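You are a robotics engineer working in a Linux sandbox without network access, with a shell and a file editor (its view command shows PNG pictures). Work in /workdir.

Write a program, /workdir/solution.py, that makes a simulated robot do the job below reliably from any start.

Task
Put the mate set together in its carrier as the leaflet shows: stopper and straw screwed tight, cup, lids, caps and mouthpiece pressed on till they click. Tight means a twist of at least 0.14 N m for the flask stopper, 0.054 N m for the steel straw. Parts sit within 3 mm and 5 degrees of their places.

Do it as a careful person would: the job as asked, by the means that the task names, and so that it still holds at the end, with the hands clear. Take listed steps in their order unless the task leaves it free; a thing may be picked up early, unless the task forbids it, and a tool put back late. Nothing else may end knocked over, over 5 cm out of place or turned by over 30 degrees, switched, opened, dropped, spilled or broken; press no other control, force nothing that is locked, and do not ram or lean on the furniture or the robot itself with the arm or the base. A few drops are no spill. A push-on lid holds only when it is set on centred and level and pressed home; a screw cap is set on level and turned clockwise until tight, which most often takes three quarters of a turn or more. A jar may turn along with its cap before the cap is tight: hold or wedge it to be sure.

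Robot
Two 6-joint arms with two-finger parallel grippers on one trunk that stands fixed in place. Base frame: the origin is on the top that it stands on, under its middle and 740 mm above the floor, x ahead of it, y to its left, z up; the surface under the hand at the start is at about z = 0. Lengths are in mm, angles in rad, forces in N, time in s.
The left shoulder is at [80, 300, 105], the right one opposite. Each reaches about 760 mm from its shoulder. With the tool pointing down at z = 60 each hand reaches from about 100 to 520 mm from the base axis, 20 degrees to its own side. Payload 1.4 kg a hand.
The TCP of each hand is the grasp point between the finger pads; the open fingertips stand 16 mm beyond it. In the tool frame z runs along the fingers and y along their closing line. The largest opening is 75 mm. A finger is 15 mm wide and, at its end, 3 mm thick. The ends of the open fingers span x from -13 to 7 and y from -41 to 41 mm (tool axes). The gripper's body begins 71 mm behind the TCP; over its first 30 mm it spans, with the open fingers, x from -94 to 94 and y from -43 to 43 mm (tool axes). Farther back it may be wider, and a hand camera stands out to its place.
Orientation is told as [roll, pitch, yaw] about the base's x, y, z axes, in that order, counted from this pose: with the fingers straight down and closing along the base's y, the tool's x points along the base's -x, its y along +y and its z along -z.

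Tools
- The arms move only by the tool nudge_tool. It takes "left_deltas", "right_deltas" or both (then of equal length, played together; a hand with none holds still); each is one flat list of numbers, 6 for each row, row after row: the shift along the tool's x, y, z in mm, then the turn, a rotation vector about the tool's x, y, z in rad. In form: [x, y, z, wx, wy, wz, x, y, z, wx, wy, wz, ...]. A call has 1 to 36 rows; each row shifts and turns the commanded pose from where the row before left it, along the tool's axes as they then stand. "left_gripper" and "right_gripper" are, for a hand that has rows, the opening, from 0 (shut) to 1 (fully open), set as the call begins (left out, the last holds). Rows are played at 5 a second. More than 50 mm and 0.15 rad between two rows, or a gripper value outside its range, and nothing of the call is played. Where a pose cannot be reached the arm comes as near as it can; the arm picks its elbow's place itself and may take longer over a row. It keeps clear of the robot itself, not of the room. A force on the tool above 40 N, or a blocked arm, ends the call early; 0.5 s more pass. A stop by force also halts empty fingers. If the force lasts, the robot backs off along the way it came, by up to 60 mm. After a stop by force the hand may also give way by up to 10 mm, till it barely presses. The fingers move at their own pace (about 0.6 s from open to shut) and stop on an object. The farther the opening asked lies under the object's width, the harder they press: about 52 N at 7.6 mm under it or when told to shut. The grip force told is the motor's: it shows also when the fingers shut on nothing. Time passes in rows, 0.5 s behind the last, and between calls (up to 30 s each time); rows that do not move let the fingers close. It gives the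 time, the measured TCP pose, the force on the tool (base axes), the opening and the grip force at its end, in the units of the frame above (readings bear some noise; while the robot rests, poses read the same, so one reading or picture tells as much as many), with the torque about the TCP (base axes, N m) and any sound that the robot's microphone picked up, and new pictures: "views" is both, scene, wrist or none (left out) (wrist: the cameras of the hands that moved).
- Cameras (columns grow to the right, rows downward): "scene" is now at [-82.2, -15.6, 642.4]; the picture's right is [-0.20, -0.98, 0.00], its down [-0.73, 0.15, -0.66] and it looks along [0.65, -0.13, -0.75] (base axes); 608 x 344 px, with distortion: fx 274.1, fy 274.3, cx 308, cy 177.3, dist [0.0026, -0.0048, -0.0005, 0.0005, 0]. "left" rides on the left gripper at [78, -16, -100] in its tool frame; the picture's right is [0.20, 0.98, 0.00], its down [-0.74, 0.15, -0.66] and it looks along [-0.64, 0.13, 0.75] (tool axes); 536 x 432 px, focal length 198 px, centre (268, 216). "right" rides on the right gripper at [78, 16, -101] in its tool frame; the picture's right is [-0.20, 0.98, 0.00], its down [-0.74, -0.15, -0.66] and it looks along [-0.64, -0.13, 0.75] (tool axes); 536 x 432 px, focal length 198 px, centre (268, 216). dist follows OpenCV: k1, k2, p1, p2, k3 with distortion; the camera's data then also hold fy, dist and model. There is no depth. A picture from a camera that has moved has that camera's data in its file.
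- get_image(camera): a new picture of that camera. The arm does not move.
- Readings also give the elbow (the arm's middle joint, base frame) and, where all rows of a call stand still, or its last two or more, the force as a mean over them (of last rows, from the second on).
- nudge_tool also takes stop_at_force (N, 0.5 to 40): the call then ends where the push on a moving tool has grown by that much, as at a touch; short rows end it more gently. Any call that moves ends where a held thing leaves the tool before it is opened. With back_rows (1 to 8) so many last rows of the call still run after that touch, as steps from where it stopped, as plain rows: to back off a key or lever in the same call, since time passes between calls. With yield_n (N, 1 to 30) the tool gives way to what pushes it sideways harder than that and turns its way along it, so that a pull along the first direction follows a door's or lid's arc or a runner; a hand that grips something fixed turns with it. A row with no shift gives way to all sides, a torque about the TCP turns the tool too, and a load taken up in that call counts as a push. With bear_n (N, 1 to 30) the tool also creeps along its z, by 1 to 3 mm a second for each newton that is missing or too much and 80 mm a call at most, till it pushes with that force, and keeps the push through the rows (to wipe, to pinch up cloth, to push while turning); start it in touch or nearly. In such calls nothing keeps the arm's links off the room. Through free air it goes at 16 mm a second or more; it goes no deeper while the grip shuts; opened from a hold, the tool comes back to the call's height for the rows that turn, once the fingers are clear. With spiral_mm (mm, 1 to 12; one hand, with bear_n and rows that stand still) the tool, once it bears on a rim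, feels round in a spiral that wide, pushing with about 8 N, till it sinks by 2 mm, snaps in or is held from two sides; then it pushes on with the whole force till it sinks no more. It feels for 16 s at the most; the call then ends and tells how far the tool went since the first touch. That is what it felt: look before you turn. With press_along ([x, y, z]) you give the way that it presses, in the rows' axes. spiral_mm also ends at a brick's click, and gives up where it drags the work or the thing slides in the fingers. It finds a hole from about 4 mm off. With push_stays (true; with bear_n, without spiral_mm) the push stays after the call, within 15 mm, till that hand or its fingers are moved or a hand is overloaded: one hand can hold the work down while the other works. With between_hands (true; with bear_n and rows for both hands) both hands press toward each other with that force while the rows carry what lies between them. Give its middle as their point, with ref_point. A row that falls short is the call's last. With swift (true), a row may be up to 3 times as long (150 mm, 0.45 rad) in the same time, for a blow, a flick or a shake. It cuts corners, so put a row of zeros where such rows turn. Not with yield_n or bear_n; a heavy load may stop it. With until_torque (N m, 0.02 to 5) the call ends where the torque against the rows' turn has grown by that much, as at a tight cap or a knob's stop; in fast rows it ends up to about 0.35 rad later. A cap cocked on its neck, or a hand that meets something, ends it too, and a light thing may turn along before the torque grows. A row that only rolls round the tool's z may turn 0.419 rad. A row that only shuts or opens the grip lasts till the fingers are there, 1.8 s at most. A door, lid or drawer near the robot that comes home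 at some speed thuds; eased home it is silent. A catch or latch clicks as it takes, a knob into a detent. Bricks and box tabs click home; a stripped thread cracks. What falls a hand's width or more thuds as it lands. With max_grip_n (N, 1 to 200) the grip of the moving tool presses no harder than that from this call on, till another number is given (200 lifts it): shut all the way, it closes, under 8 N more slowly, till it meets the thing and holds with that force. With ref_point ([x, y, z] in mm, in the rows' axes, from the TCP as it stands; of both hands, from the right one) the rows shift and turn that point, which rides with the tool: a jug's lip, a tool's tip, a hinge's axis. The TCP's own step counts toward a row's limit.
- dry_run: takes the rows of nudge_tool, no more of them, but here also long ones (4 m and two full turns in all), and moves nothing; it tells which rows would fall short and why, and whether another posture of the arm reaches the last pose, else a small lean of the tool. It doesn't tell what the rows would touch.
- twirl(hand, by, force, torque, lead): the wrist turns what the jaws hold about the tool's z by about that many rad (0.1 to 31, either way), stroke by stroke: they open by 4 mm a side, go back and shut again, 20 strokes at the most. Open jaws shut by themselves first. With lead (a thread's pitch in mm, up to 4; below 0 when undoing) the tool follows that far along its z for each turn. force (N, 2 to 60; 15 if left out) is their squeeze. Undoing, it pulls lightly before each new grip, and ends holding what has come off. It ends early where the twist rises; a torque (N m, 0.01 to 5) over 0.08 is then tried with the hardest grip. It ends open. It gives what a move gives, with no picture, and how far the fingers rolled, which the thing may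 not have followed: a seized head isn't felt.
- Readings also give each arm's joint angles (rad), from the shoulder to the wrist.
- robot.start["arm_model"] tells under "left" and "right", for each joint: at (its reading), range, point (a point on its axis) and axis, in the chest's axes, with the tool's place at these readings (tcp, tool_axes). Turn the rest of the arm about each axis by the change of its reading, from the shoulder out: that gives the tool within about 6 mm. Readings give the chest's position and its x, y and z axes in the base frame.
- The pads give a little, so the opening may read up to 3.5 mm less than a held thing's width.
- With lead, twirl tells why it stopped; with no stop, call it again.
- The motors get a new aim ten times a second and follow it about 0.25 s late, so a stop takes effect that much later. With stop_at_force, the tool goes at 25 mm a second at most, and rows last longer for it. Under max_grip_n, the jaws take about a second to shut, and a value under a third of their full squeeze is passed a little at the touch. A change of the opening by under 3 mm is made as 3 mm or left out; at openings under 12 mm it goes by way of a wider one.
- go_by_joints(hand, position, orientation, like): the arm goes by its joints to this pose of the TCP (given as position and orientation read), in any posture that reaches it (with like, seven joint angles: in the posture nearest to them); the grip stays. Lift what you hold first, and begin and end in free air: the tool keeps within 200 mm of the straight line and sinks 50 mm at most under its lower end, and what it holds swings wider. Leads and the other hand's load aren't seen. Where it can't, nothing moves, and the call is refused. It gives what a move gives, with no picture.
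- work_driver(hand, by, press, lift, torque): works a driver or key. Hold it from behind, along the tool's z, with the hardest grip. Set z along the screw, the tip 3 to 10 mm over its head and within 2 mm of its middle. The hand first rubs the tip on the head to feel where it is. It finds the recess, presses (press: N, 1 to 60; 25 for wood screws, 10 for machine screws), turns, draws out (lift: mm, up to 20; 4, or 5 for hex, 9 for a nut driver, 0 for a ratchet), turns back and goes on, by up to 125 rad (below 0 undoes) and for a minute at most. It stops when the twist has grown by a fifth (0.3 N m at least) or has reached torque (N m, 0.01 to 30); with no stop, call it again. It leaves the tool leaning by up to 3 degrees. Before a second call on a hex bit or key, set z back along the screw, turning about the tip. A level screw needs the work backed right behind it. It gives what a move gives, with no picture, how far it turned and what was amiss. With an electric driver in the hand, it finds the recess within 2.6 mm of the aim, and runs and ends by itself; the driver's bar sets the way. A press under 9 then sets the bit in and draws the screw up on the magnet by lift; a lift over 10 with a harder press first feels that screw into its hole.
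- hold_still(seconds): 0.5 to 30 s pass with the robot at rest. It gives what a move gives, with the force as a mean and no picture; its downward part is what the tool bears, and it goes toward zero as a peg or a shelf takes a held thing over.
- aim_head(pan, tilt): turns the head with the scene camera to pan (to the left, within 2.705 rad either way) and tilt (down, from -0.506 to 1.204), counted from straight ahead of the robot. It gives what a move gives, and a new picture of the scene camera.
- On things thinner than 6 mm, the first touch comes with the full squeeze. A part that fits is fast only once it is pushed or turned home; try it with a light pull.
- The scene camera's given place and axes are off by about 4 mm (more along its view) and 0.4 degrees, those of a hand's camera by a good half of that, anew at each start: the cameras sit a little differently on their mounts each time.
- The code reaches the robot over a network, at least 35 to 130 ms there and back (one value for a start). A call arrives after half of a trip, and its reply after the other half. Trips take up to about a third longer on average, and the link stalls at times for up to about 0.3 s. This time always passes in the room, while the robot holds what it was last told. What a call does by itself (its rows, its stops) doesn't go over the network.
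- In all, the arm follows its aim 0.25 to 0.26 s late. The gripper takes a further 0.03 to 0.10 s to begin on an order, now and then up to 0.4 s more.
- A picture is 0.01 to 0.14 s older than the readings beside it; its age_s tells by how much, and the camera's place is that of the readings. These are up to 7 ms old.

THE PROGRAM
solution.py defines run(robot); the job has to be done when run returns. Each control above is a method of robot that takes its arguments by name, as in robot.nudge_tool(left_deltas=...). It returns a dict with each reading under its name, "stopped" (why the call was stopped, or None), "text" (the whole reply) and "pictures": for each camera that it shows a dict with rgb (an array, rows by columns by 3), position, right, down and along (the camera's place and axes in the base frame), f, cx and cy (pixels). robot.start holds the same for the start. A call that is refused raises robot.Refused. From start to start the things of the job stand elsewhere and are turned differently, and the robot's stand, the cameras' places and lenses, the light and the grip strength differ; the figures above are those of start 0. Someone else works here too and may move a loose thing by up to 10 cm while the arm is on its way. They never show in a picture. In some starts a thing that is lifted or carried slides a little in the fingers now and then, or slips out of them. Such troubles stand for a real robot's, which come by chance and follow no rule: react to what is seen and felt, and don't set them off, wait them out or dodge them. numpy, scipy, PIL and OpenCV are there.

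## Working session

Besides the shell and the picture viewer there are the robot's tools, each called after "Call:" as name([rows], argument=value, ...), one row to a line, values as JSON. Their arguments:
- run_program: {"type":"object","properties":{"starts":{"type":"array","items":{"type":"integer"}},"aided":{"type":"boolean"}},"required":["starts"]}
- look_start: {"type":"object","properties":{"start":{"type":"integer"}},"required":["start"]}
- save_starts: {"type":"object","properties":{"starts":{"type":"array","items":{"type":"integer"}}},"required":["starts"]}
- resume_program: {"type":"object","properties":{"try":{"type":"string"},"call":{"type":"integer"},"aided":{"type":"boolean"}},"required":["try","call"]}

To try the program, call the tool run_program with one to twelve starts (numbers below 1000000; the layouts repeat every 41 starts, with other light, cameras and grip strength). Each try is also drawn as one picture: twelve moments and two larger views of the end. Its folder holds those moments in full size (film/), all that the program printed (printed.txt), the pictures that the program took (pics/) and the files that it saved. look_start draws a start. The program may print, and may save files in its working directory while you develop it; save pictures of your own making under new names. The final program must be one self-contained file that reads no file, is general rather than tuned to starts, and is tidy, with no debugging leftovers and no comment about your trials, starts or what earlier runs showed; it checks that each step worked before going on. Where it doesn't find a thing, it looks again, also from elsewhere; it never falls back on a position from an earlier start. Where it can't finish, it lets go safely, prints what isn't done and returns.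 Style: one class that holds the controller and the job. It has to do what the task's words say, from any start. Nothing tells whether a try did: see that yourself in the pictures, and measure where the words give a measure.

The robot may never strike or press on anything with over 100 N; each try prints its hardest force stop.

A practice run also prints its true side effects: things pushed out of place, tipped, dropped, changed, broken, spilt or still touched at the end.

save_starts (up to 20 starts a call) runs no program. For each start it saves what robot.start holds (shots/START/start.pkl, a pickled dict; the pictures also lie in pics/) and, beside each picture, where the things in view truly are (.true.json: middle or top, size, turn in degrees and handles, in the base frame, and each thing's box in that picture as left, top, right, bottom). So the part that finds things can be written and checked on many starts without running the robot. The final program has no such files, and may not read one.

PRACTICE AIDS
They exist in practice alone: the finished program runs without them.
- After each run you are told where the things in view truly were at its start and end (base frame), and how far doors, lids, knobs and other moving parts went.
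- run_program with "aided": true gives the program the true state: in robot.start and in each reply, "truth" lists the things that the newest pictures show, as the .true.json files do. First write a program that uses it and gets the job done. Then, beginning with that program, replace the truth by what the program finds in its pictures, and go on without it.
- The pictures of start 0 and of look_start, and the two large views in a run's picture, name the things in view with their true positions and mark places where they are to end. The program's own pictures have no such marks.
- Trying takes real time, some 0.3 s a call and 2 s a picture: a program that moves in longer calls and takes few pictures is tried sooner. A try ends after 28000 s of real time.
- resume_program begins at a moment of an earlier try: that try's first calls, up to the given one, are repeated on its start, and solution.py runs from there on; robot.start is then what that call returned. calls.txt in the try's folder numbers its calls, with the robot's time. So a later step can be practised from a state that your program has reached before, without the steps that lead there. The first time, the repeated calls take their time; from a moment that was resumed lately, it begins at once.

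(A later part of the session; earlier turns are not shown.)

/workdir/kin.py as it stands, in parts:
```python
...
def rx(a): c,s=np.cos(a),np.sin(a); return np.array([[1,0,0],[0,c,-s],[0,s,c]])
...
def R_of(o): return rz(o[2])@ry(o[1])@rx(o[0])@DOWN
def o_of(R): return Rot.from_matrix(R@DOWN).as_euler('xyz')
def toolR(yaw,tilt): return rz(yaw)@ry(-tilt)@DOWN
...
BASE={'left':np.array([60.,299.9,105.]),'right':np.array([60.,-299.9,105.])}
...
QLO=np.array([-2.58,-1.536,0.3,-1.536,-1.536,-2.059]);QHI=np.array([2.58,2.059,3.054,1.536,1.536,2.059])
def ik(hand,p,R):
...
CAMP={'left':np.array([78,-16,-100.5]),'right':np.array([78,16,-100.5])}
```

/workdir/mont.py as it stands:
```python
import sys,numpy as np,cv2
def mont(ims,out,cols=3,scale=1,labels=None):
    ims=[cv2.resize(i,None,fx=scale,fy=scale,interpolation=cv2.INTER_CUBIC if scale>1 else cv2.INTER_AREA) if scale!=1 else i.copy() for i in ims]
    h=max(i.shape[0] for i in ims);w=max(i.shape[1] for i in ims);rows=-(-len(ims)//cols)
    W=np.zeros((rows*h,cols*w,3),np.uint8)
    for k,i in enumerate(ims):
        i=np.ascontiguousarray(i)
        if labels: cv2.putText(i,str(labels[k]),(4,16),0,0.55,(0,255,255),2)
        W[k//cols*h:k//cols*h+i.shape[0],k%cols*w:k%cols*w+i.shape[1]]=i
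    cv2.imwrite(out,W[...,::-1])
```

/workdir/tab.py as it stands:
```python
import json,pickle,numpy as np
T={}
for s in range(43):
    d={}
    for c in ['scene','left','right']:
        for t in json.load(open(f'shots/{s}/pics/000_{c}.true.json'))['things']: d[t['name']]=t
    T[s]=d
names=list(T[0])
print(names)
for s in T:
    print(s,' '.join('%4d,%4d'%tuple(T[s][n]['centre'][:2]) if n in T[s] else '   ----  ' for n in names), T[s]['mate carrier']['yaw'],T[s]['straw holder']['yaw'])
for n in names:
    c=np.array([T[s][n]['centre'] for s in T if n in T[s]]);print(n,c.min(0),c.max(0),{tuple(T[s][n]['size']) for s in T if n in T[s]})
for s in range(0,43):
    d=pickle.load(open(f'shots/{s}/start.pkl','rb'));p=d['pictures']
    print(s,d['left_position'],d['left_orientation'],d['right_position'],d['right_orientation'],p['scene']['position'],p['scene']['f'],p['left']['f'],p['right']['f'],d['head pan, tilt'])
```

View /workdir/v/a.png

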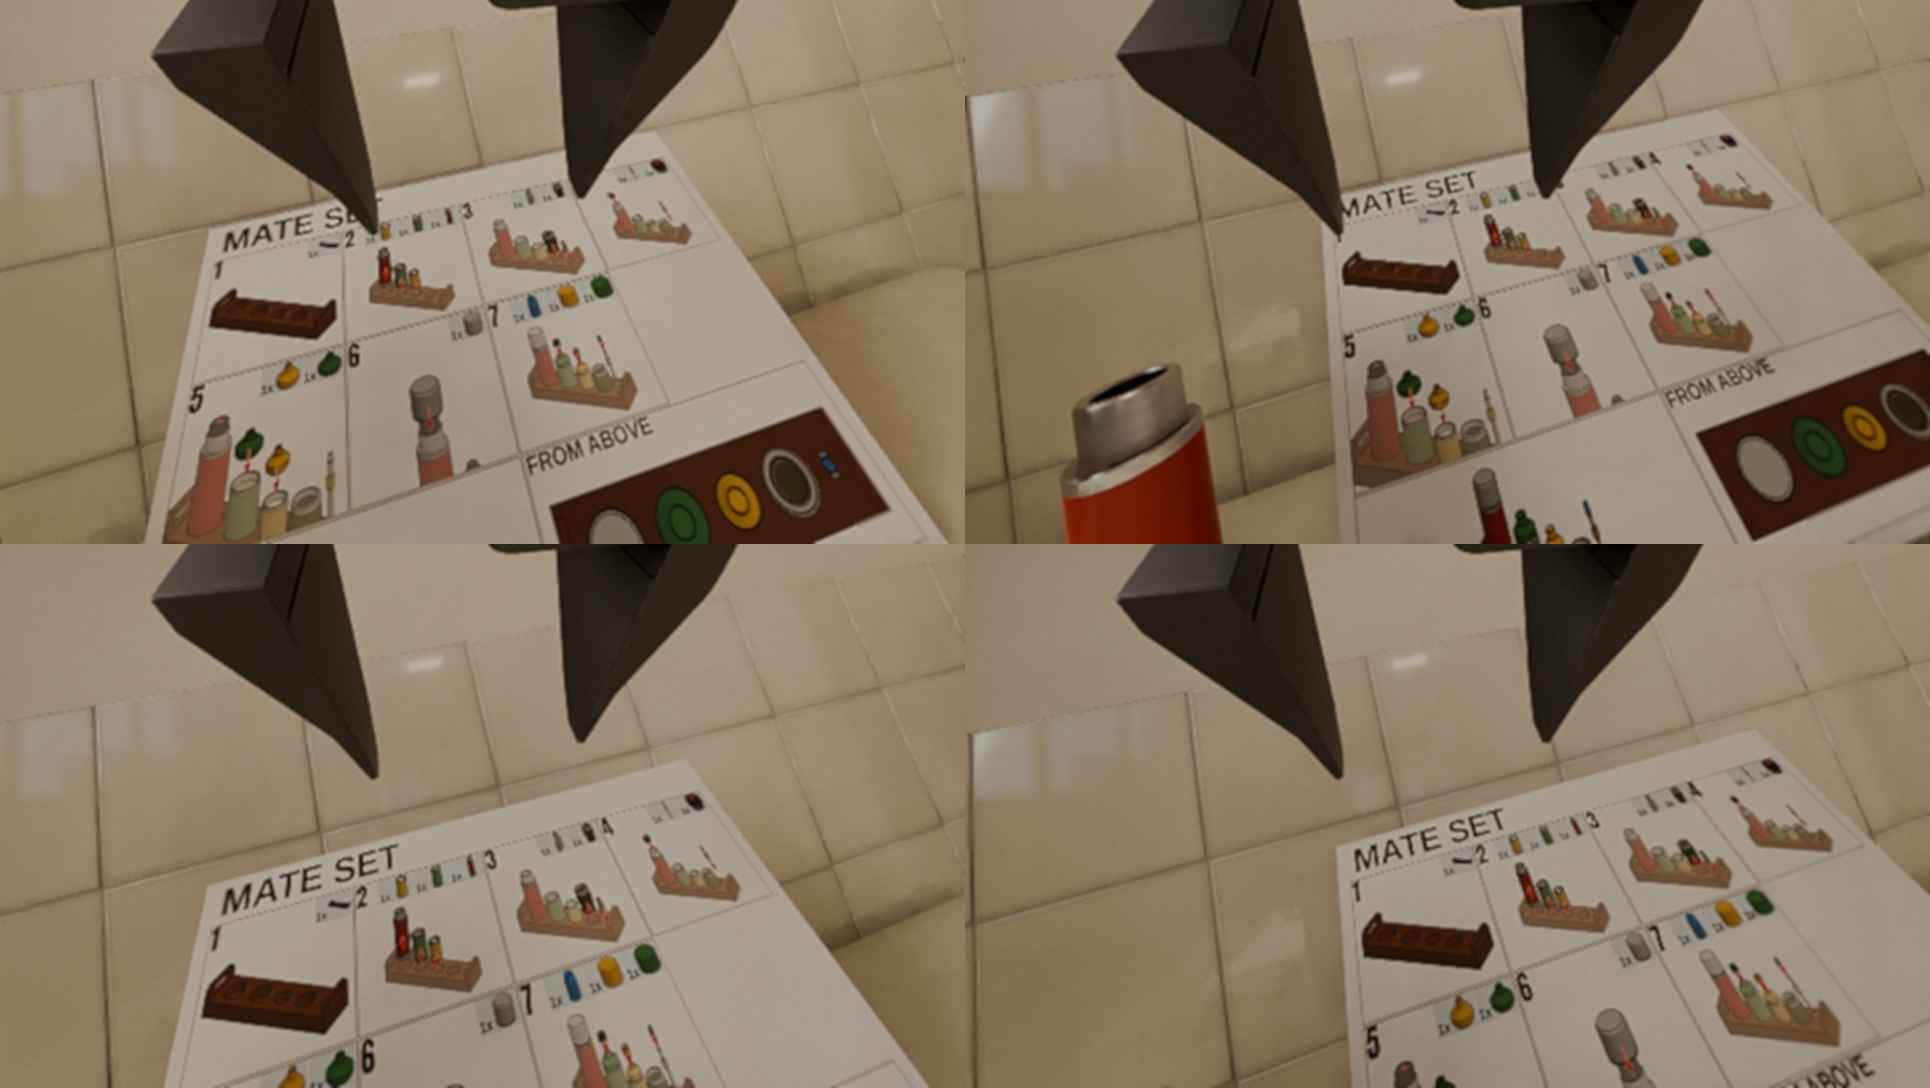

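View /workdir/v/b.png

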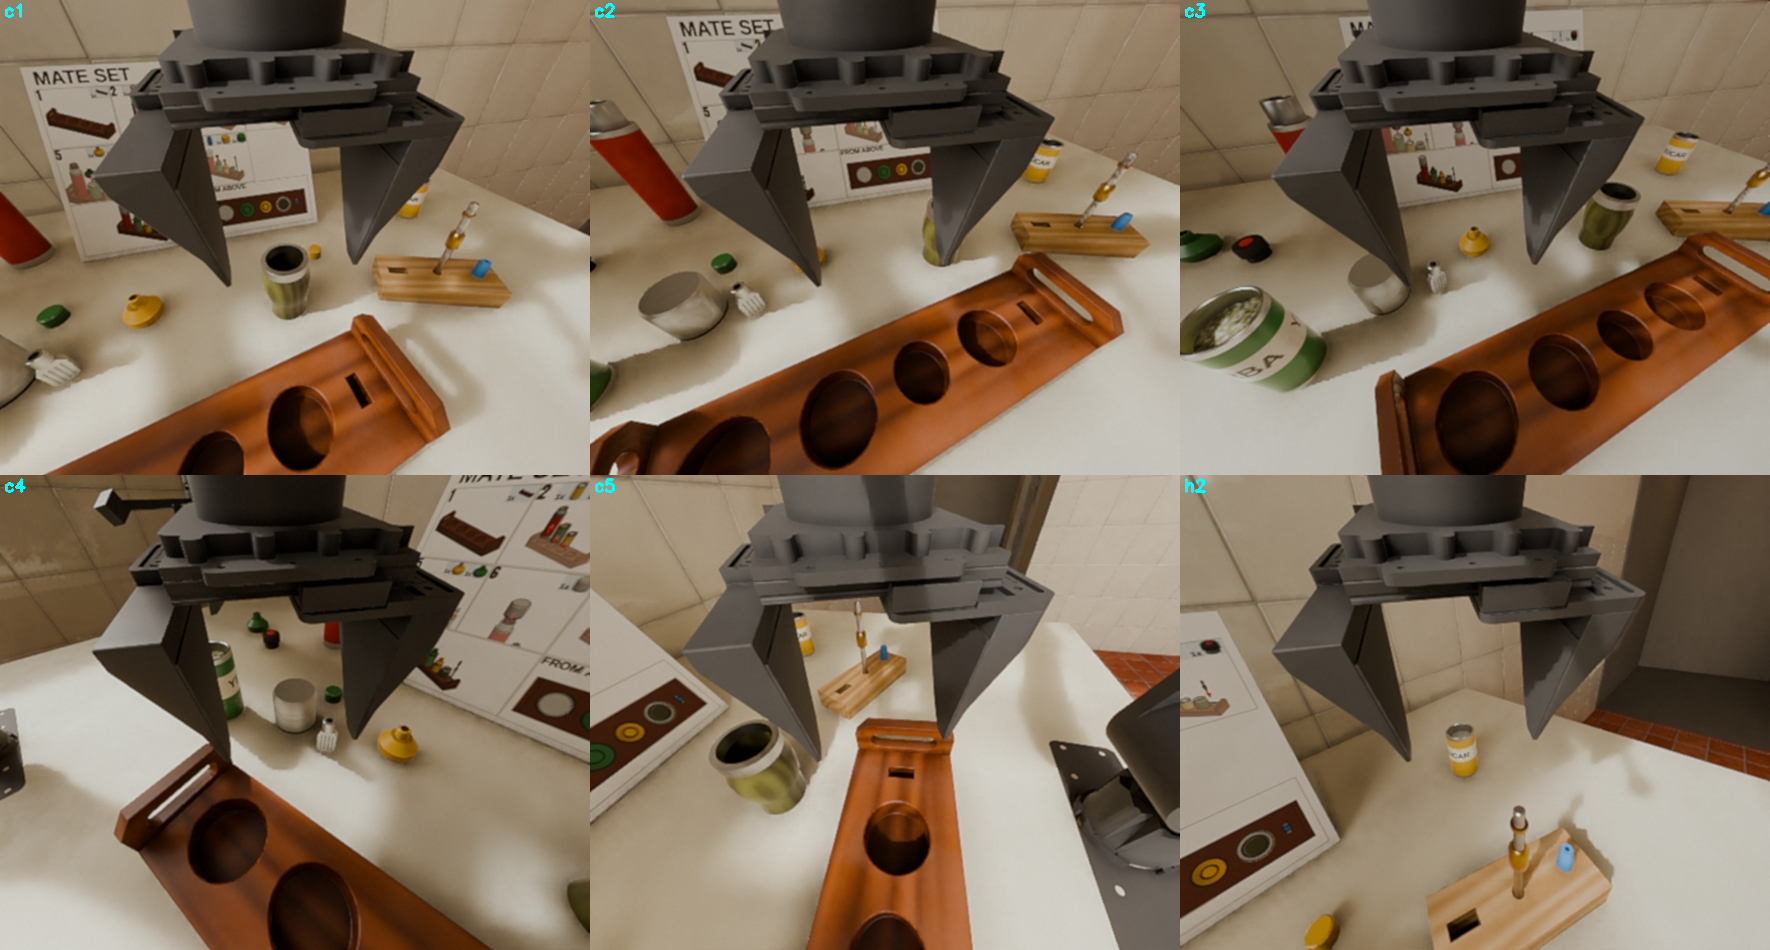

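```bash
cd /workdir
cat > dev.py <<'E'
import sys,pickle,numpy as np
from kin import *
class Dev:
    def __init__(s,robot):
        s.r=robot;s.last=robot.start;s.log=[];s.cmd={}
        for h in('left','right'): s.sync(h)
    def pose(s,h): return np.array(s.last[h+'_position']),R_of(s.last[h+'_orientation'])
    def sync(s,h): s.cmd[h]=s.pose(h)
    def note(s,tag,h,r):
        if 'left_position' in r: s.last=r
        s.log.append(dict(tag=tag,hand=h,r=r,cmd=dict(s.cmd)));return r
    def joints(s,h,p,R,tag=''):
        r=s.r.go_by_joints(hand=h,position=list(map(float,p)),orientation=list(map(float,o_of(R))))
        s.cmd[h]=(np.array(p,float),R);return s.note(tag,h,r)
    def rows(s,h,poses,step=40,turn=.12):
        out=[];p0,R0=s.cmd[h]
        for p,R in poses:
            p=np.array(p,float);w=Rot.from_matrix(R0.T@R).as_rotvec();n=int(max(1,np.ceil(np.linalg.norm(p-p0)/step),np.ceil(np.linalg.norm(w)/turn)))
            for k in range(n): out.append(np.r_[(R0@Rot.from_rotvec(w*k/n).as_matrix()).T@(p-p0)/n,w/n])
            p0,R0=p,R
        return out
    def go(s,h,poses,tag='',step=40,turn=.12,grip=None,still=0,**kw):
        rows=s.rows(h,poses,step,turn)+[np.zeros(6)]*still
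        if grip is not None: kw[h+'_gripper']=float(grip)
        while rows:
            k=dict(kw)
            if len(rows)>36: k.pop('views',None)
            r=s.r.nudge_tool(**{h+'_deltas':[float(x) for x in np.ravel(rows[:36])]},**k);rows=rows[36:]
            if r['stopped']: break
        if poses: s.cmd[h]=(np.array(poses[-1][0],float),poses[-1][1])
        s.note(tag,h,r)
        if r['stopped'] or any('out of reach' in k for k in r): s.sync(h)
        return r
    def pic(s,h,tag='',views='wrist'): return s.go(h,[],tag,still=1,views=views)
    def brief(s,h,r=None):
        r=r or s.last
        extra={k:v for k,v in r.items() if k not in('text','pictures','truth','t') and not k.startswith(('left_','right_','chest','head','left joints','right joints')) and v is not None}
        return f"t{r['t']} p{r[h+'_position']} o{r[h+'_orientation']} F{r[h+'_ft_force']} T{r[h+'_wrist_torque']} op{r[h+'_opening']} g{r[h+'_gripper_force']} {extra}"
    def save(s): pickle.dump(dict(start=s.r.start,log=s.log),open('log.pkl','wb'))
def truth(r): return {t['name']:t for t in r['truth']}
E
cat > solution.py <<'E'
import sys
sys.path.insert(0,'/workdir')
from dev import *
def run(robot):
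    d=Dev(robot);rng=np.random.default_rng(1);c=truth(robot.start)['mate carrier'];a=np.radians(c['yaw']);ax=np.array([np.cos(a),np.sin(a),0])
    park={'left':([250,480,280],toolR(.6,.9)),'right':([250,-480,280],toolR(-.6,.9))}
    for h in park:
        p,R=d.pose(h);d.go(h,[(p+[-40,0,50],toolR(0,.3)),([p[0]-60,p[1],280],toolR(np.arctan2(p[1]-BASE[h][1],p[0]-60),.9))]);d.joints(h,*park[h])
    d.pic('left','park','both')
    for h in park:
        n=0
        for k in range(200000):
            R=toolR(rng.uniform(-2.6,2.6),rng.uniform(-.1,.9))@rx(rng.uniform(-.3,.3))
            cam=np.array(c['centre'])+[rng.uniform(-220,220),rng.uniform(-260,260),rng.uniform(130,260)]
            p=cam-R@CAMP[h]
            if p[2]<(150 if p[0]<290 else 200) or p[0]<130 or p[0]>450 or cam[0]<60 or abs(p[1])>330: continue
            q=ik(h,p,R)
            if q is None or (q<QLO+.1).any() or (q>QHI-.1).any(): continue
            v=R.T@(np.array(c['centre'])-cam);v/=np.linalg.norm(v)
            if v@[-.35,0,.93]<.93: continue
            try: d.joints(h,p,R,'j')
            except robot.Refused as e: print(e);continue
            d.pic(h,'cal','both' if n%4==0 else 'wrist');n+=1
            if n>=24: break
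        d.joints(h,*park[h])
    d.save()
E
```

```text
(no output)
```

Call:
run_program(starts=[0,25], aided=true)

```text
start 0: the program ran to its end; ended at 109 s after 103 calls; force stops 0; side effects: none; picture: runs/006_start0/film.png
truly, at the start (base frame, mm): mate carrier middle [239.0, -145.0, 37.0], turned -82.0 degrees; red flask middle [608.0, 150.0, 93.0], turned -174.0 degrees; yerba tin middle [319.0, 141.0, 50.0], turned -108.0 degrees; sugar tin middle [524.0, -549.0, 39.0], turned 8.0 degrees; wooden mate cup middle [383.0, -258.0, 44.0], turned -99.0 degrees; straw filter middle [364.0, -11.0, 26.0], turned 33.0 degrees; flask stopper middle [505.0, 247.0, 16.0], turned -27.0 degrees; steel flask cup middle [377.0, 55.0, 27.0], turned 104.0 degrees; green pouring lid middle [543.0, 339.0, 21.0], turned -67.0 degrees; green spout cap middle [451.0, 42.0, 9.0], turned -159.0 degrees; yellow pouring lid middle [421.0, -75.0, 21.0], turned 120.0 degrees; yellow spout cap middle [463.0, -324.0, 9.0], turned -69.0 degrees; steel straw middle [353.0, -457.0, 72.0], turned -112.0 degrees; blue mouthpiece middle [334.0, -503.0, 42.0], turned -112.0 degrees; straw holder middle [353.0, -457.0, 20.0], turned -22.0 degrees; leaflet middle [652.0, -155.0, 133.0], turned -92.0 degrees
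truly, at the end (base frame, mm): mate carrier middle [239.0, -145.0, 37.0], turned -82.0 degrees; red flask middle [608.0, 150.0, 93.0], turned -174.0 degrees; yerba tin middle [319.0, 141.0, 50.0], turned -108.0 degrees; sugar tin middle [524.0, -549.0, 39.0], turned 8.0 degrees; wooden mate cup middle [383.0, -258.0, 44.0], turned -99.0 degrees; straw filter middle [364.0, -11.0, 26.0], turned 33.0 degrees; flask stopper middle [505.0, 247.0, 16.0], turned -27.0 degrees; steel flask cup middle [377.0, 55.0, 27.0], turned 104.0 degrees; green pouring lid middle [543.0, 339.0, 21.0], turned -67.0 degrees; green spout cap middle [451.0, 42.0, 9.0], turned -159.0 degrees; yellow pouring lid middle [421.0, -75.0, 21.0], turned 120.0 degrees; yellow spout cap middle [463.0, -324.0, 9.0], turned -69.0 degrees; steel straw middle [353.0, -457.0, 72.0], turned -112.0 degrees; blue mouthpiece middle [334.0, -503.0, 42.0], turned -112.0 degrees; straw holder middle [353.0, -457.0, 20.0], turned -22.0 degrees

start 25: the program ran to its end; ended at 115 s after 103 calls; force stops 0; side effects: none; picture: runs/006_start25/film.png
truly, at the start (base frame, mm): mate carrier middle [271.0, -66.0, 37.0], turned 100.0 degrees; red flask middle [645.0, 270.0, 93.0], turned -60.0 degrees; yerba tin middle [601.0, 431.0, 50.0], turned 138.0 degrees; sugar tin middle [554.0, -505.0, 39.0], turned -83.0 degrees; wooden mate cup middle [420.0, -87.0, 44.0], turned 95.0 degrees; straw filter middle [398.0, -480.0, 26.0], turned 97.0 degrees; flask stopper middle [395.0, -1.0, 16.0], turned 68.0 degrees; steel flask cup middle [239.0, 191.0, 27.0], turned -172.0 degrees; green pouring lid middle [497.0, 426.0, 21.0], turned -99.0 degrees; green spout cap middle [348.0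, 288.0, 9.0], turned -27.0 degrees; yellow pouring lid middle [440.0, -202.0, 21.0], turned -139.0 degrees; yellow spout cap middle [536.0, -406.0, 9.0], turned 150.0 degrees; steel straw middle [421.0, -374.0, 72.0], turned -73.0 degrees; blue mouthpiece middle [436.0, -422.0, 42.0], turned -73.0 degrees; straw holder middle [421.0, -374.0, 20.0], turned 17.0 degrees; leaflet middle [632.0, -63.0, 133.0], turned -100.0 degrees
truly, at the end (base frame, mm): mate carrier middle [271.0, -66.0, 37.0], turned 100.0 degrees; red flask middle [645.0, 270.0, 93.0], turned -60.0 degrees; yerba tin middle [601.0, 431.0, 50.0], turned 138.0 degrees; sugar tin middle [554.0, -505.0, 39.0], turned -83.0 degrees; wooden mate cup middle [420.0, -87.0, 44.0], turned 95.0 degrees; straw filter middle [398.0, -480.0, 26.0], turned 97.0 degrees; flask stopper middle [395.0, -1.0, 16.0], turned 68.0 degrees; steel flask cup middle [239.0, 191.0, 27.0], turned -172.0 degrees; green pouring lid middle [497.0, 426.0, 21.0], turned -99.0 degrees; green spout cap middle [348.0, 288.0, 9.0], turned -27.0 degrees; yellow pouring lid middle [440.0, -202.0, 21.0], turned -139.0 degrees; yellow spout cap middle [536.0, -406.0, 9.0], turned 150.0 degrees; steel straw middle [421.0, -374.0, 72.0], turned -73.0 degrees; blue mouthpiece middle [436.0, -422.0, 42.0], turned -73.0 degrees; straw holder middle [421.0, -374.0, 20.0], turned 17.0 degrees
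```

```bash
cd /workdir; python3 - <<'E'
import pickle
from mont import *
L=[e for e in pickle.load(open('runs/006_start25/log.pkl','rb'))['log'] if e['tag']=='cal']
mont([e['r']['pictures'][e['hand']]['rgb'][::-1,::-1] for e in L[::2]],'v/a.png',6,.6,list(range(0,48,2)))
L={t:r['pictures'][h]['rgb'][::-1,::-1] for t,h,r in pickle.load(open('runs/005_start0/log.pkl','rb'))}
mont([L['c5'][200:432,170:400],L['c4'][200:432,90:320],L['c2'][200:432,300:530]],'v/b.png',3,2.8)
E
```

```text
(no output)
```

View /workdir/v/a.png

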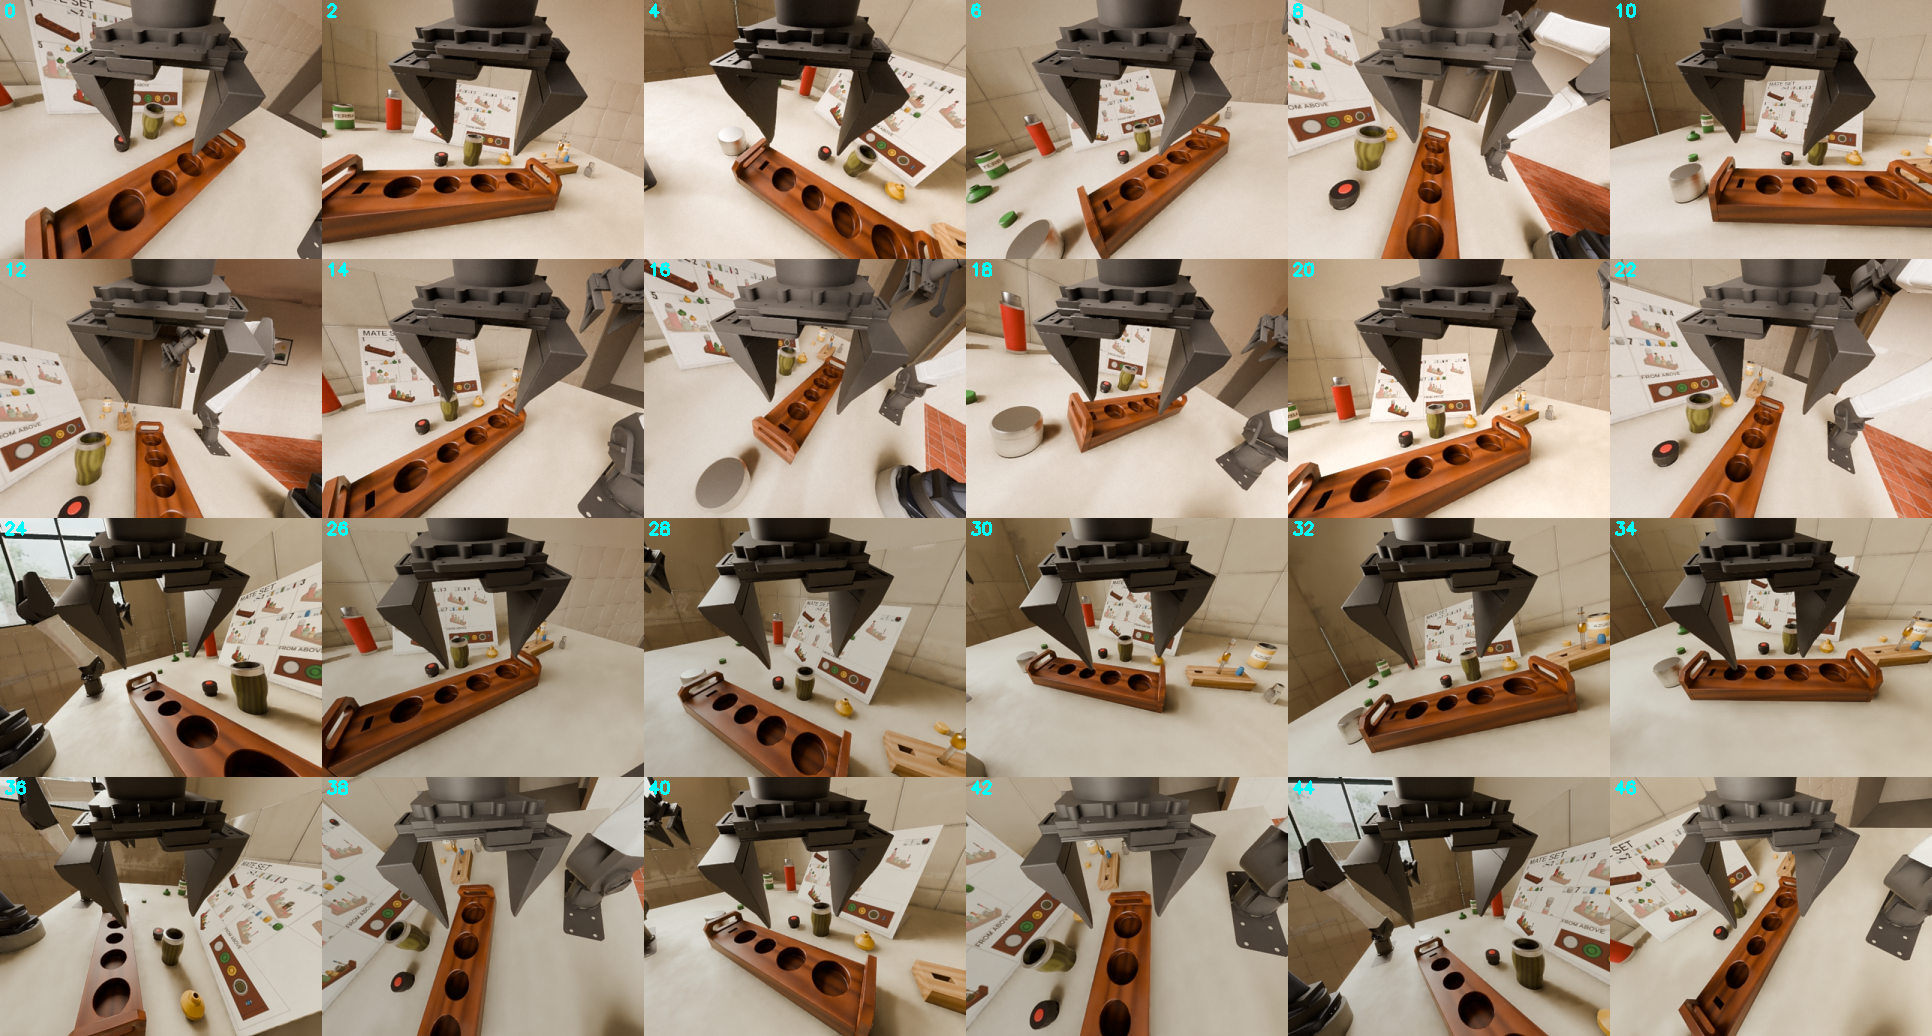

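View /workdir/v/b.png

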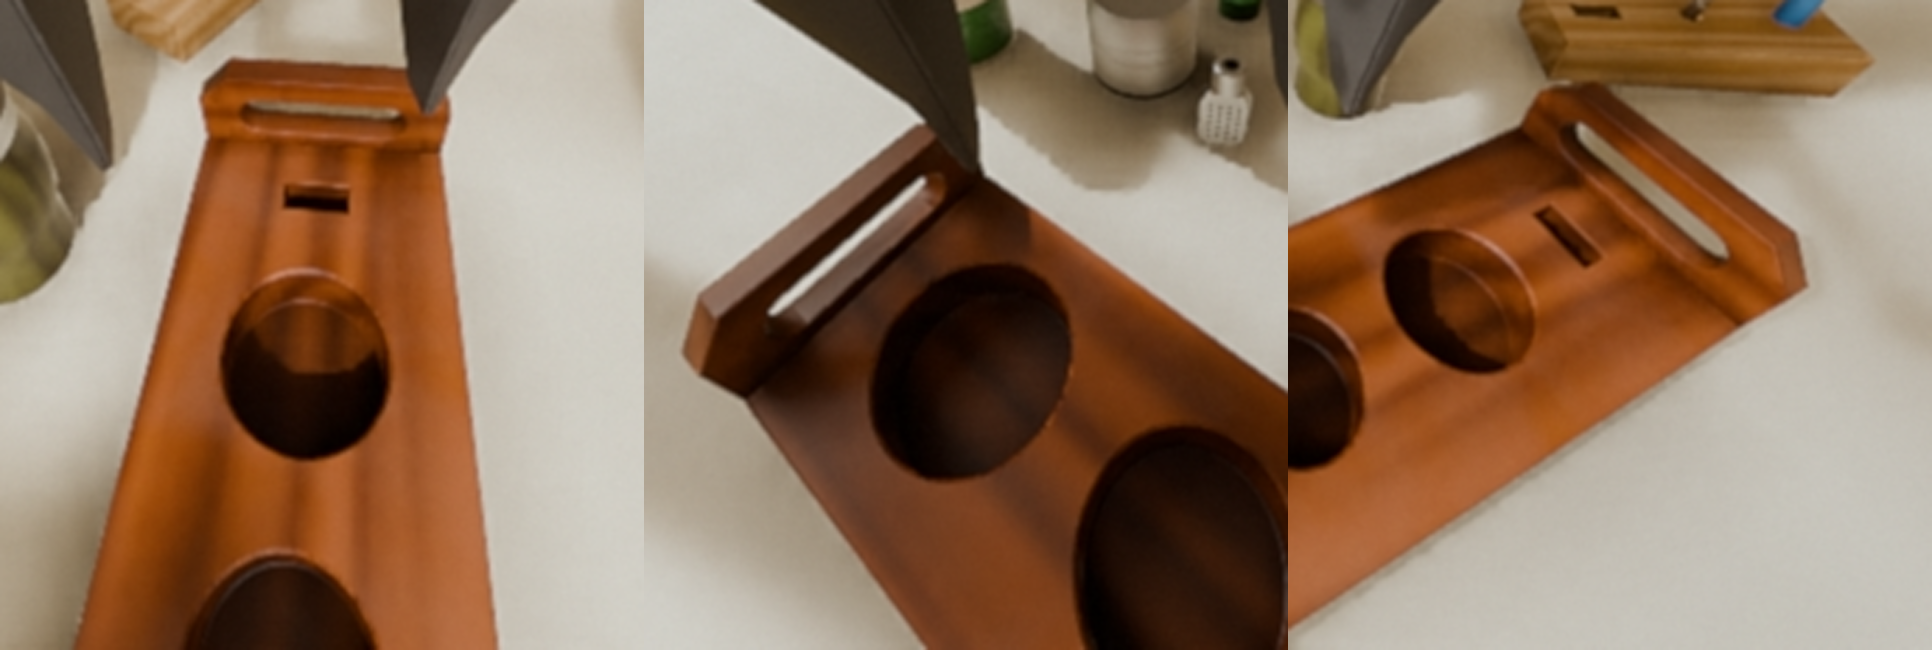

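```bash
cd /workdir; cat > solution.py <<'E'
import sys
sys.path.insert(0,'/workdir')
from dev import *
def run(robot):
    d=Dev(robot);rng=np.random.default_rng(1)
    for h in ('left','right'):
        p,R=d.pose(h);d.go(h,[(p+[-40,0,50],toolR(0,.3)),([p[0]-60,p[1],280],toolR(np.arctan2(p[1]-BASE[h][1],p[0]-60),.9))])
    d.joints('right',[250,-450,280],toolR(-.6,.9))
    d.joints('left',[200,60,140],toolR(-1.4,0))
    for g in (1,.66,.33,0):
        d.go('left',[],'fl%.2f'%g,still=5,grip=g,views='wrist')
    d.go('left',[],still=3,grip=1)
    d.joints('left',[300,130,250],toolR(-1.2,.6))
    # views of the left hand from the right camera
    def look(p,yaw,tilt,tag):
        try: d.joints('right',p,toolR(yaw,tilt))
        except robot.Refused as e: print(tag,e);return
        d.pic('right',tag)
    d.joints('left',[380,150,230],toolR(0,.5))
    look([330,-60,420],1.4,1.2,'side')
    look([330,-80,360],1.4,1.3,'side2')
    d.joints('left',[300,60,180],toolR(-1.3,.2))
    look([330,-160,330],1.6,1.0,'front')
    look([330,-180,300],1.6,1.2,'front2')
    d.joints('right',[250,-450,280],toolR(-.6,.9))
    for h,c,yaw in(('left',[330,100,220],-.7),('right',[330,-100,220],.7)):
        c=np.array(c,float);d.joints(h,c,toolR(yaw,.6),'j')
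        for k in range(30):
            s=[.5,1,2,5,20][k%5]
            d.go(h,[(c+rng.normal(0,s,3),toolR(yaw,.6)@Rot.from_rotvec(rng.normal(0,s/200,3)).as_matrix())],'fr',still=k%2*2)
            if k%10==0: d.go(h,[],'still',still=5)
        if h=='left': d.joints('left',[250,450,280],toolR(.6,.9))
    d.joints('right',[200,-20,140],toolR(1.2,0))
    for g in (1,.66,.33,0):
        d.go('right',[],'fr%.2f'%g,still=5,grip=g,views='wrist')
    for k in range(3):
        p,R=d.cmd['right']
        r=d.go('right',[([200,-20,40],R)],'touch');print(d.brief('right'))
        r=d.go('right',[([200,-20,0],R)],'touch',step=4,stop_at_force=4+6*k);print(d.brief('right'))
        r=d.go('right',[],'touch',still=3);print(d.brief('right'))
        r=d.go('right',[(d.cmd['right'][0]+[0,0,20],d.cmd['right'][1])],'touch');print(d.brief('right'))
    r=d.go('right',[],'bear',still=5,bear_n=10);print(d.brief('right'));d.sync('right')
    r=d.go('right',[],'bear',still=10,bear_n=20);print(d.brief('right'));d.sync('right')
    r=d.go('right',[],'touch',still=3);print(d.brief('right'))
    r=d.go('right',[(d.cmd['right'][0]+[0,0,20],d.cmd['right'][1])],'touch');print(d.brief('right'))
    d.save()
E
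```

```text
(no output)
```

Call:
run_program(starts=[23])

```text
start 23: the program ran to its end; ended at 136 s after 109 calls; force stops 0; side effects: none; picture: runs/007_start23/film.png
truly, at the start (base frame, mm): mate carrier middle [212.0, -311.0, 37.0], turned -86.0 degrees; red flask middle [514.0, -140.0, 93.0], turned 108.0 degrees; yerba tin middle [500.0, 179.0, 50.0], turned 50.0 degrees; sugar tin middle [398.0, -463.0, 39.0], turned -84.0 degrees; wooden mate cup middle [346.0, -225.0, 44.0], turned 99.0 degrees; straw filter middle [548.0, -611.0, 26.0], turned 20.0 degrees; flask stopper middle [344.0, -348.0, 16.0], turned 91.0 degrees; steel flask cup middle [352.0, -117.0, 27.0], turned 69.0 degrees; green pouring lid middle [521.0, 46.0, 21.0], turned -126.0 degrees; green spout cap middle [272.0, -83.0, 9.0], turned 129.0 degrees; yellow pouring lid middle [540.0, -720.0, 21.0], turned -138.0 degrees; yellow spout cap middle [465.0, -558.0, 9.0], turned 47.0 degrees; steel straw middle [479.0, -420.0, 72.0], turned -89.0 degrees; blue mouthpiece middle [480.0, -470.0, 42.0], turned -89.0 degrees; straw holder middle [479.0, -420.0, 20.0], turned 1.0 degrees
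truly, at the end (base frame, mm): mate carrier middle [212.0, -311.0, 37.0], turned -86.0 degrees; red flask middle [514.0, -140.0, 93.0], turned 108.0 degrees; yerba tin middle [500.0, 179.0, 50.0], turned 50.0 degrees; sugar tin middle [398.0, -463.0, 39.0], turned -84.0 degrees; wooden mate cup middle [346.0, -225.0, 44.0], turned 99.0 degrees; straw filter middle [548.0, -611.0, 26.0], turned 20.0 degrees; steel flask cup middle [352.0, -117.0, 27.0], turned 69.0 degrees; green pouring lid middle [521.0, 46.0, 21.0], turned -126.0 degrees; green spout cap middle [272.0, -83.0, 9.0], turned 129.0 degrees; yellow pouring lid middle [540.0, -720.0, 21.0], turned -138.0 degrees; yellow spout cap middle [465.0, -558.0, 9.0], turned 47.0 degrees; steel straw middle [479.0, -420.0, 72.0], turned -89.0 degrees; blue mouthpiece middle [480.0, -470.0, 42.0], turned -89.0 degrees
front it found no way there; nothing moved
front2 it found no way there; nothing moved
t114.4 p[200.2, -18.2, 42.3] o[0.003, -0.011, 1.199] F[-1.0, -1.6, 0.7] T[-0.04, 0.05, -0.02] op0.0 g41.7 {}
t116.7 p[199.4, -19.0, 17.8] o[0.005, -0.008, 1.201] F[1.6, 1.8, 0.7] T[0.02, -0.01, 0.0] op0.0 g41.5 {'stopped': "stopped in row 8 (right hand): the force on the tool changed by as much as was asked; the commanded pose now lies on the row's line, as far along as the tool got", 'stopped in row 8 (right hand)': "the force on the tool changed by as much as was asked; the commanded pose now lies on the row's line, as far along as the tool got"}
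t117.9 p[199.4, -20.3, 17.7] o[0.005, -0.002, 1.201] F[-1.5, -0.6, 0.2] T[0.05, -0.01, 0.01] op0.0 g41.3 {}
t118.7 p[198.5, -20.5, 34.4] o[0.005, 0.009, 1.202] F[-0.8, -0.8, -3.2] T[0.03, -0.03, 0.02] op0.0 g41.8 {}
t119.5 p[199.4, -21.5, 36.5] o[0.005, 0.009, 1.201] F[0.6, 0.3, -0.9] T[0.02, -0.02, 0.0] op0.0 g41.9 {}
t122.1 p[199.9, -20.7, 18.0] o[0.005, -0.002, 1.2] F[1.4, 3.1, 1.2] T[-0.01, 0.03, -0.01] op0.0 g41.1 {'stopped': "stopped in row 10 (right hand): the force on the tool changed by as much as was asked; the commanded pose now lies on the row's line, as far along as the tool got", 'stopped in row 10 (right hand)': "the force on the tool changed by as much as was asked; the commanded pose now lies on the row's line, as far along as the tool got"}
t123.3 p[200.0, -20.7, 17.9] o[0.0, 0.0, 1.202] F[0.1, 0.2, 0.4] T[-0.05, 0.03, -0.01] op0.0 g41.5 {}
t124.1 p[199.2, -22.0, 33.5] o[0.002, 0.005, 1.203] F[0.0, -0.3, -1.2] T[0.07, 0.0, 0.02] op0.0 g41.6 {}
t124.9 p[199.6, -21.4, 36.0] o[0.0, 0.005, 1.203] F[0.0, -0.8, -0.6] T[0.06, -0.01, 0.01] op0.0 g41.7 {}
t127.5 p[200.8, -18.7, 17.0] o[0.0, -0.005, 1.199] F[2.9, 3.4, 10.7] T[-0.11, 0.06, 0.0] op0.0 g42.0 {}
t128.7 p[200.8, -18.7, 17.0] o[0.0, -0.005, 1.199] F[0.4, 3.6, 12.1] T[-0.12, 0.02, -0.01] op0.0 g41.1 {}
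t129.5 p[200.6, -20.7, 18.0] o[0.002, 0.004, 1.199] F[-2.2, -3.0, -0.4] T[0.0, -0.03, -0.02] op0.0 g41.5 {}
t131.1 p[200.8, -19.4, 17.0] o[0.0, -0.004, 1.199] F[1.3, 3.0, 8.9] T[-0.1, 0.03, 0.04] op0.0 g41.7 {}
t133.8 p[200.8, -19.3, 16.2] o[0.0, -0.012, 1.199] F[1.2, 2.0, 18.8] T[-0.15, 0.06, 0.0] op0.0 g41.6 {}
t135.0 p[200.8, -19.3, 16.3] o[0.0, -0.012, 1.199] F[0.8, 3.2, 19.8] T[-0.14, 0.08, 0.0] op0.0 g41.5 {}
t135.8 p[200.3, -20.1, 17.0] o[0.0, -0.009, 1.201] F[-1.0, -1.7, 5.9] T[0.04, 0.01, 0.0] op0.0 g41.5 {}
```

```bash
cd /workdir; python3 - <<'E'
import pickle
from mont import *
from kin import *
np.set_printoptions(precision=1,suppress=True,linewidth=200)
L=pickle.load(open('runs/007_start23/log.pkl','rb'))['log']
P={e['tag']:e['r']['pictures'][e['hand']]['rgb'] for e in L if e['r'].get('pictures')}
k=['fr1.00','fr0.00','side','side2']
mont([P[i][::-1,::-1] for i in k],'v/a.png',2,1.6,k)
prev=None
for e in L:
    if e['tag'] in('fr','still','j','bear','touch') and e['hand']=='right':
        h=e['hand'];r=e['r'];qc=ik(h,*e['cmd'][h]);q=ik(h,np.array(r[h+'_position']),R_of(r[h+'_orientation']))
        if prev is not None: print(e['tag'],'dcmd',(qc-prev)*1e3,'lag',(qc-q)*1e3,'dp',e['cmd'][h][0]-r[h+'_position'],r[h+'_ft_force'])
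        prev=qc
E
```

```text
fr dcmd [ 4.5  1.9 -0.6  0.3  9.9  0.8] lag [ 6.   3.8 -2.6  2.2 13.9  3.6] dp [ 0.3  0.1 -0.6] [-0.6, -0.4, -0.8]
still dcmd [0. 0. 0. 0. 0. 0.] lag [ 5.7  3.6 -2.4  2.2 13.8  3.4] dp [ 0.3 -0.  -0.6] [-1.1, -1.9, -2.0]
fr dcmd [-3.2 -8.  13.4 -9.5 -8.4  6.5] lag [ 0.5 -3.6  4.9 -1.6  1.3  2.4] dp [-0.7 -0.4 -0.4] [1.1, -0.1, 1.2]
fr dcmd [-30.5  12.6 -24.   27.5 -33.  -30.6] lag [ -2.3   8.8 -16.7  11.3  -2.1  -6.4] dp [ 1.2 -0.   1.8] [-0.1, -0.3, -1.3]
fr dcmd [ 35.7 -26.4   3.1 -19.9  84.3  38.4] lag [ 2.5 -7.6  1.  -8.4  7.6  4.8] dp [0.7 0.3 2.9] [-0.5, -0.4, 0.4]
fr dcmd [ 146.2 -125.2  284.2 -219.1  224.2   68.8] lag [ 5.6 -8.3 12.1 -9.6  7.3  5.2] dp [-1.1  0.1 -0.6] [1.5, 2.2, 3.1]
fr dcmd [-154.6  144.7 -275.2  219.9 -279.4  -88.4] lag [ -3.5   9.3 -12.7   7.6  -7.   -4.4] dp [1.2 0.6 0.7] [-1.0, 0.0, -1.1]
fr dcmd [ 1.7 -3.2  4.2 -2.4  2.6  8.1] lag [-2.5  0.9 -1.8  1.6 -3.1  1.6] dp [ 0.2 -0.2  0.2] [-0.8, -0.3, -1.9]
fr dcmd [ -3.8 -11.9  19.4 -18.1  -8.4  -1.2] lag [ -5.8  -7.3   8.4  -7.1 -11.    0.7] dp [-0.3 -0.4  0.2] [-0.2, 2.0, 0.9]
fr dcmd [ 18.9 -18.6   2.7  16.8  26.  -40.3] lag [ 5.  -8.8  3.3  0.1  3.9 -3.5] dp [-1.7 -0.2  1.6] [3.2, 1.6, 2.9]
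fr dcmd [  41.4  -25.   175.7 -216.3   85.8  -30.3] lag [ 2.7 -4.3  5.9 -7.8  4.1 -5.3] dp [0.2 0.2 0.3] [1.6, -0.2, 1.4]
fr dcmd [ -58.6   63.6 -209.4  227.4 -108.5   64.5] lag [ -6.1   9.4 -15.   10.9 -10.5   1.5] dp [0.8 0.3 1.1] [-3.4, -2.3, -4.7]
still dcmd [0. 0. 0. 0. 0. 0.] lag [ -5.1   9.1 -14.4  10.5  -9.9   2.3] dp [0.6 0.5 1. ] [-1.6, -0.8, -1.6]
fr dcmd [  8.3 -10.   13.6 -10.4   9.9   8.4] lag [ 2.2 -0.7 -0.9  0.1 -0.6  9.8] dp [-0.7  1.   0.5] [-0.1, 0.2, 0.4]
fr dcmd [-14.7  -2.5  -2.2  -1.4 -15.1 -10.8] lag [-5.5 -1.2 -4.4 -0.6 -8.5 -0.9] dp [0.8 0.  2. ] [1.7, 1.3, 0.7]
fr dcmd [ 11.9 -34.9  69.8 -72.   24.3 -15.6] lag [  2.6  -7.5  12.1 -11.5   2.3  -4.4] dp [-0.3  0.2 -0.6] [1.7, 0.0, 1.4]
fr dcmd [ -66.7   73.5 -138.9  203.4  -40.5 -129.2] lag [-3.2  3.3 -7.3  3.3 -6.  -2.5] dp [0.7 0.3 1.1] [-3.8, -1.9, -3.6]
fr dcmd [  69.5  -34.9   73.8 -134.3   37.4  154. ] lag [ 3.2  0.1  2.  -4.3  7.3  5. ] dp [ 0.5  0.5 -0.3] [2.2, 0.8, 0.9]
fr dcmd [-5.5  8.4 -7.9  5.9 -7.3 -5.2] lag [ 0.   8.4 -5.7  1.5  1.2  1.7] dp [ 1.3  0.8 -0.9] [0.5, 0.4, -0.4]
fr dcmd [ 7.3 -4.4  5.2 -3.3  5.2  1.6] lag [ 5.1  3.3  0.1 -1.7  6.3  3.1] dp [ 0.1  1.1 -0.9] [0.4, -0.3, -0.1]
fr dcmd [ 16.  -25.5  32.8  -6.7  29.7  39.6] lag [ 2.2 -5.4  4.4 -3.6  2.5  0. ] dp [-0.6 -0.   0.5] [0.4, -0.3, -1.1]
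fr dcmd [  32.1  196.4 -200.6  177.3   65.2  -19.6] lag [  3.9   9.4 -11.2   6.8   6.8  -4. ] dp [0.9 0.8 0. ] [-2.0, -0.9, -1.8]
fr dcmd [ -56.5 -171.6  162.5 -165.6 -105.8  -20.7] lag [-3.9 -4.2  5.8 -5.6 -9.5 -1.3] dp [-0.2  0.1 -0. ] [1.4, 1.4, 2.3]
still dcmd [0. 0. 0. 0. 0. 0.] lag [ -4.6  -4.2   5.7  -5.4 -11.9  -1.9] dp [-0.3  0.2 -0. ] [0.0, 1.3, 1.2]
fr dcmd [-0.9  4.  -5.1 -1.1  5.9  7.3] lag [-1.   0.7 -1.8 -3.2 -3.3  3.2] dp [0.6 0.9 0.7] [-1.2, -0.4, -0.6]
fr dcmd [ -2.  -24.2  31.1 -19.   -7.8  -8.6] lag [-1.7 -4.1  3.3 -1.9 -4.6  0.9] dp [-0.6 -0.1  0.4] [1.2, 1.1, 2.7]
fr dcmd [ 32.6  -9.4  10.7 -10.3   3.5  17.8] lag [ 3.3  0.6 -2.3 -0.1 -1.5  1.4] dp [-0.5  1.4  0.6] [0.5, -0.4, 0.7]
fr dcmd [-114.8  -87.9  158.8  -93.9  -70.5   12.9] lag [-3.8 -3.1  3.9 -2.8 -4.5  2.1] dp [-0.1 -0.5 -0.1] [2.5, 1.7, 3.9]
fr dcmd [  82.4  122.1 -202.2  127.8   66.1  -30.9] lag [ -0.7  11.8 -15.6   9.2   2.8  -5. ] dp [1.9 0.2 0.6] [0.9, -0.9, 1.1]
fr dcmd [  6.8  -6.6  19.4 -20.4   8.    9. ] lag [ 2.2  0.1  4.2 -4.1  5.3  1.4] dp [ 0.3  0.1 -1.1] [1.9, 0.2, 2.0]
fr dcmd [ 3.9 -6.5 -7.8 20.1  7.4 -7.9] lag [ 1.1 -1.5 -5.1  7.1  4.4 -6.2] dp [-0.4 -1.1  1.5] [1.0, 0.7, -0.6]
fr dcmd [-14.6  33.5 -36.8  27.2 -55.1   4.7] lag [-1.3  4.8 -6.8  4.4 -0.7  1.2] dp [0.6 0.1 0.4] [-3.1, -1.7, -4.2]
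fr dcmd [ -92.6  111.7 -196.2  141.6 -105.9 -145.7] lag [ -3.6   9.9 -14.1  11.9  -6.   -1.3] dp [ 0.6 -0.   0.4] [-1.1, -0.3, -1.7]
touch dcmd [ 593.6  322.2  357.4 -162.1  193.2  123.6] lag [ 0.2  6.1  3.   1.7  3.9 -0.8] dp [-0.2 -1.8 -2.3] [-1.0, -1.6, 0.7]
touch dcmd [   0.    53.3   93.4 -146.7    0.     0. ] lag [ -0.2  30.9  33.4 -56.7   5.6   0.8] dp [  0.6  -1.  -17.8] [1.6, 1.8, 0.7]
touch dcmd [  0.2 -30.9 -33.4  56.7  -5.6  -0.8] lag [ 1.4 -1.4  0.5 -5.1 -0.5  1.4] dp [0.  1.3 0.1] [-1.5, -0.6, 0.2]
touch dcmd [  0.  -24.7 -49.1  73.8   0.    0. ] lag [ -1.2 -13.1   1.1  -4.9  -1.4  -0.2] dp [0.9 1.5 3.4] [-0.8, -0.8, -3.2]
touch dcmd [-2.7 -4.7 -2.6  7.3 -0.  -2.7] lag [ -0.3 -13.6   1.3  -4.7  -1.4  -0.3] dp [0.6 1.5 3.5] [0.6, 0.3, -0.9]
touch dcmd [   0.    53.5   93.6 -147.     0.     0. ] lag [  0.5  23.6  42.4 -71.9  -0.5  -0.5] dp [  0.1   0.7 -18. ] [1.4, 3.1, 1.2]
touch dcmd [ -0.5 -23.6 -42.4  71.9   0.5   0.5] lag [-2.4 -1.7  1.7 -1.5 -5.2 -0.4] dp [-0.1  0.   0.1] [0.1, 0.2, 0.4]
touch dcmd [  0.  -24.7 -49.1  73.8   0.    0. ] lag [ -2.2  -5.9 -11.7  10.9  -3.6   0.8] dp [0.7 1.3 4.5] [0.0, -0.3, -1.2]
touch dcmd [ 0.6  0.3 -8.7  8.4  0.   0.6] lag [ -2.3  -5.2 -10.6   9.2  -5.6   0.7] dp [0.4 1.4 4. ] [0.0, -0.8, -0.6]
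touch dcmd [   0.    53.3   93.4 -146.7    0.     0. ] lag [ -1.7  22.9  40.6 -60.1  -4.7  -2.7] dp [ -0.8  -1.3 -17. ] [2.9, 3.4, 10.7]
touch dcmd [0. 0. 0. 0. 0. 0.] lag [ -1.7  22.9  40.6 -60.1  -4.7  -2.7] dp [ -0.8  -1.3 -17. ] [0.4, 3.6, 12.1]
touch dcmd [  0.  -29.2 -43.7  72.9   0.    0. ] lag [ 0.9 -6.6 -0.1  1.  -3.5 -0.1] dp [-0.6  0.7  2. ] [-2.2, -3.0, -0.4]
bear dcmd [0. 0. 0. 0. 0. 0.] lag [-0.8 -5.  -5.1 12.6 -4.8 -1.8] dp [-0.8 -0.6  3. ] [1.3, 3.0, 8.9]
bear dcmd [  0.8   5.    5.1 -12.6   4.8   1.8] lag [  0.2   5.8 -10.3  12.4   0.7   0.2] dp [ 0.  -0.1  0.8] [1.2, 2.0, 18.8]
touch dcmd [ -0.2  -5.8  10.3 -12.4  -0.7  -0.2] lag [ 0.   0.1  0.2 -0.4  0.   0. ] dp [ 0.   0.  -0.1] [0.8, 3.2, 19.8]
touch dcmd [  0.  -25.1 -48.7  73.8   0.    0. ] lag [ -0.6 -23.4 -48.3  68.7  -0.2   1.4] dp [ 0.5  0.8 19.2] [-1.0, -1.7, 5.9]
```

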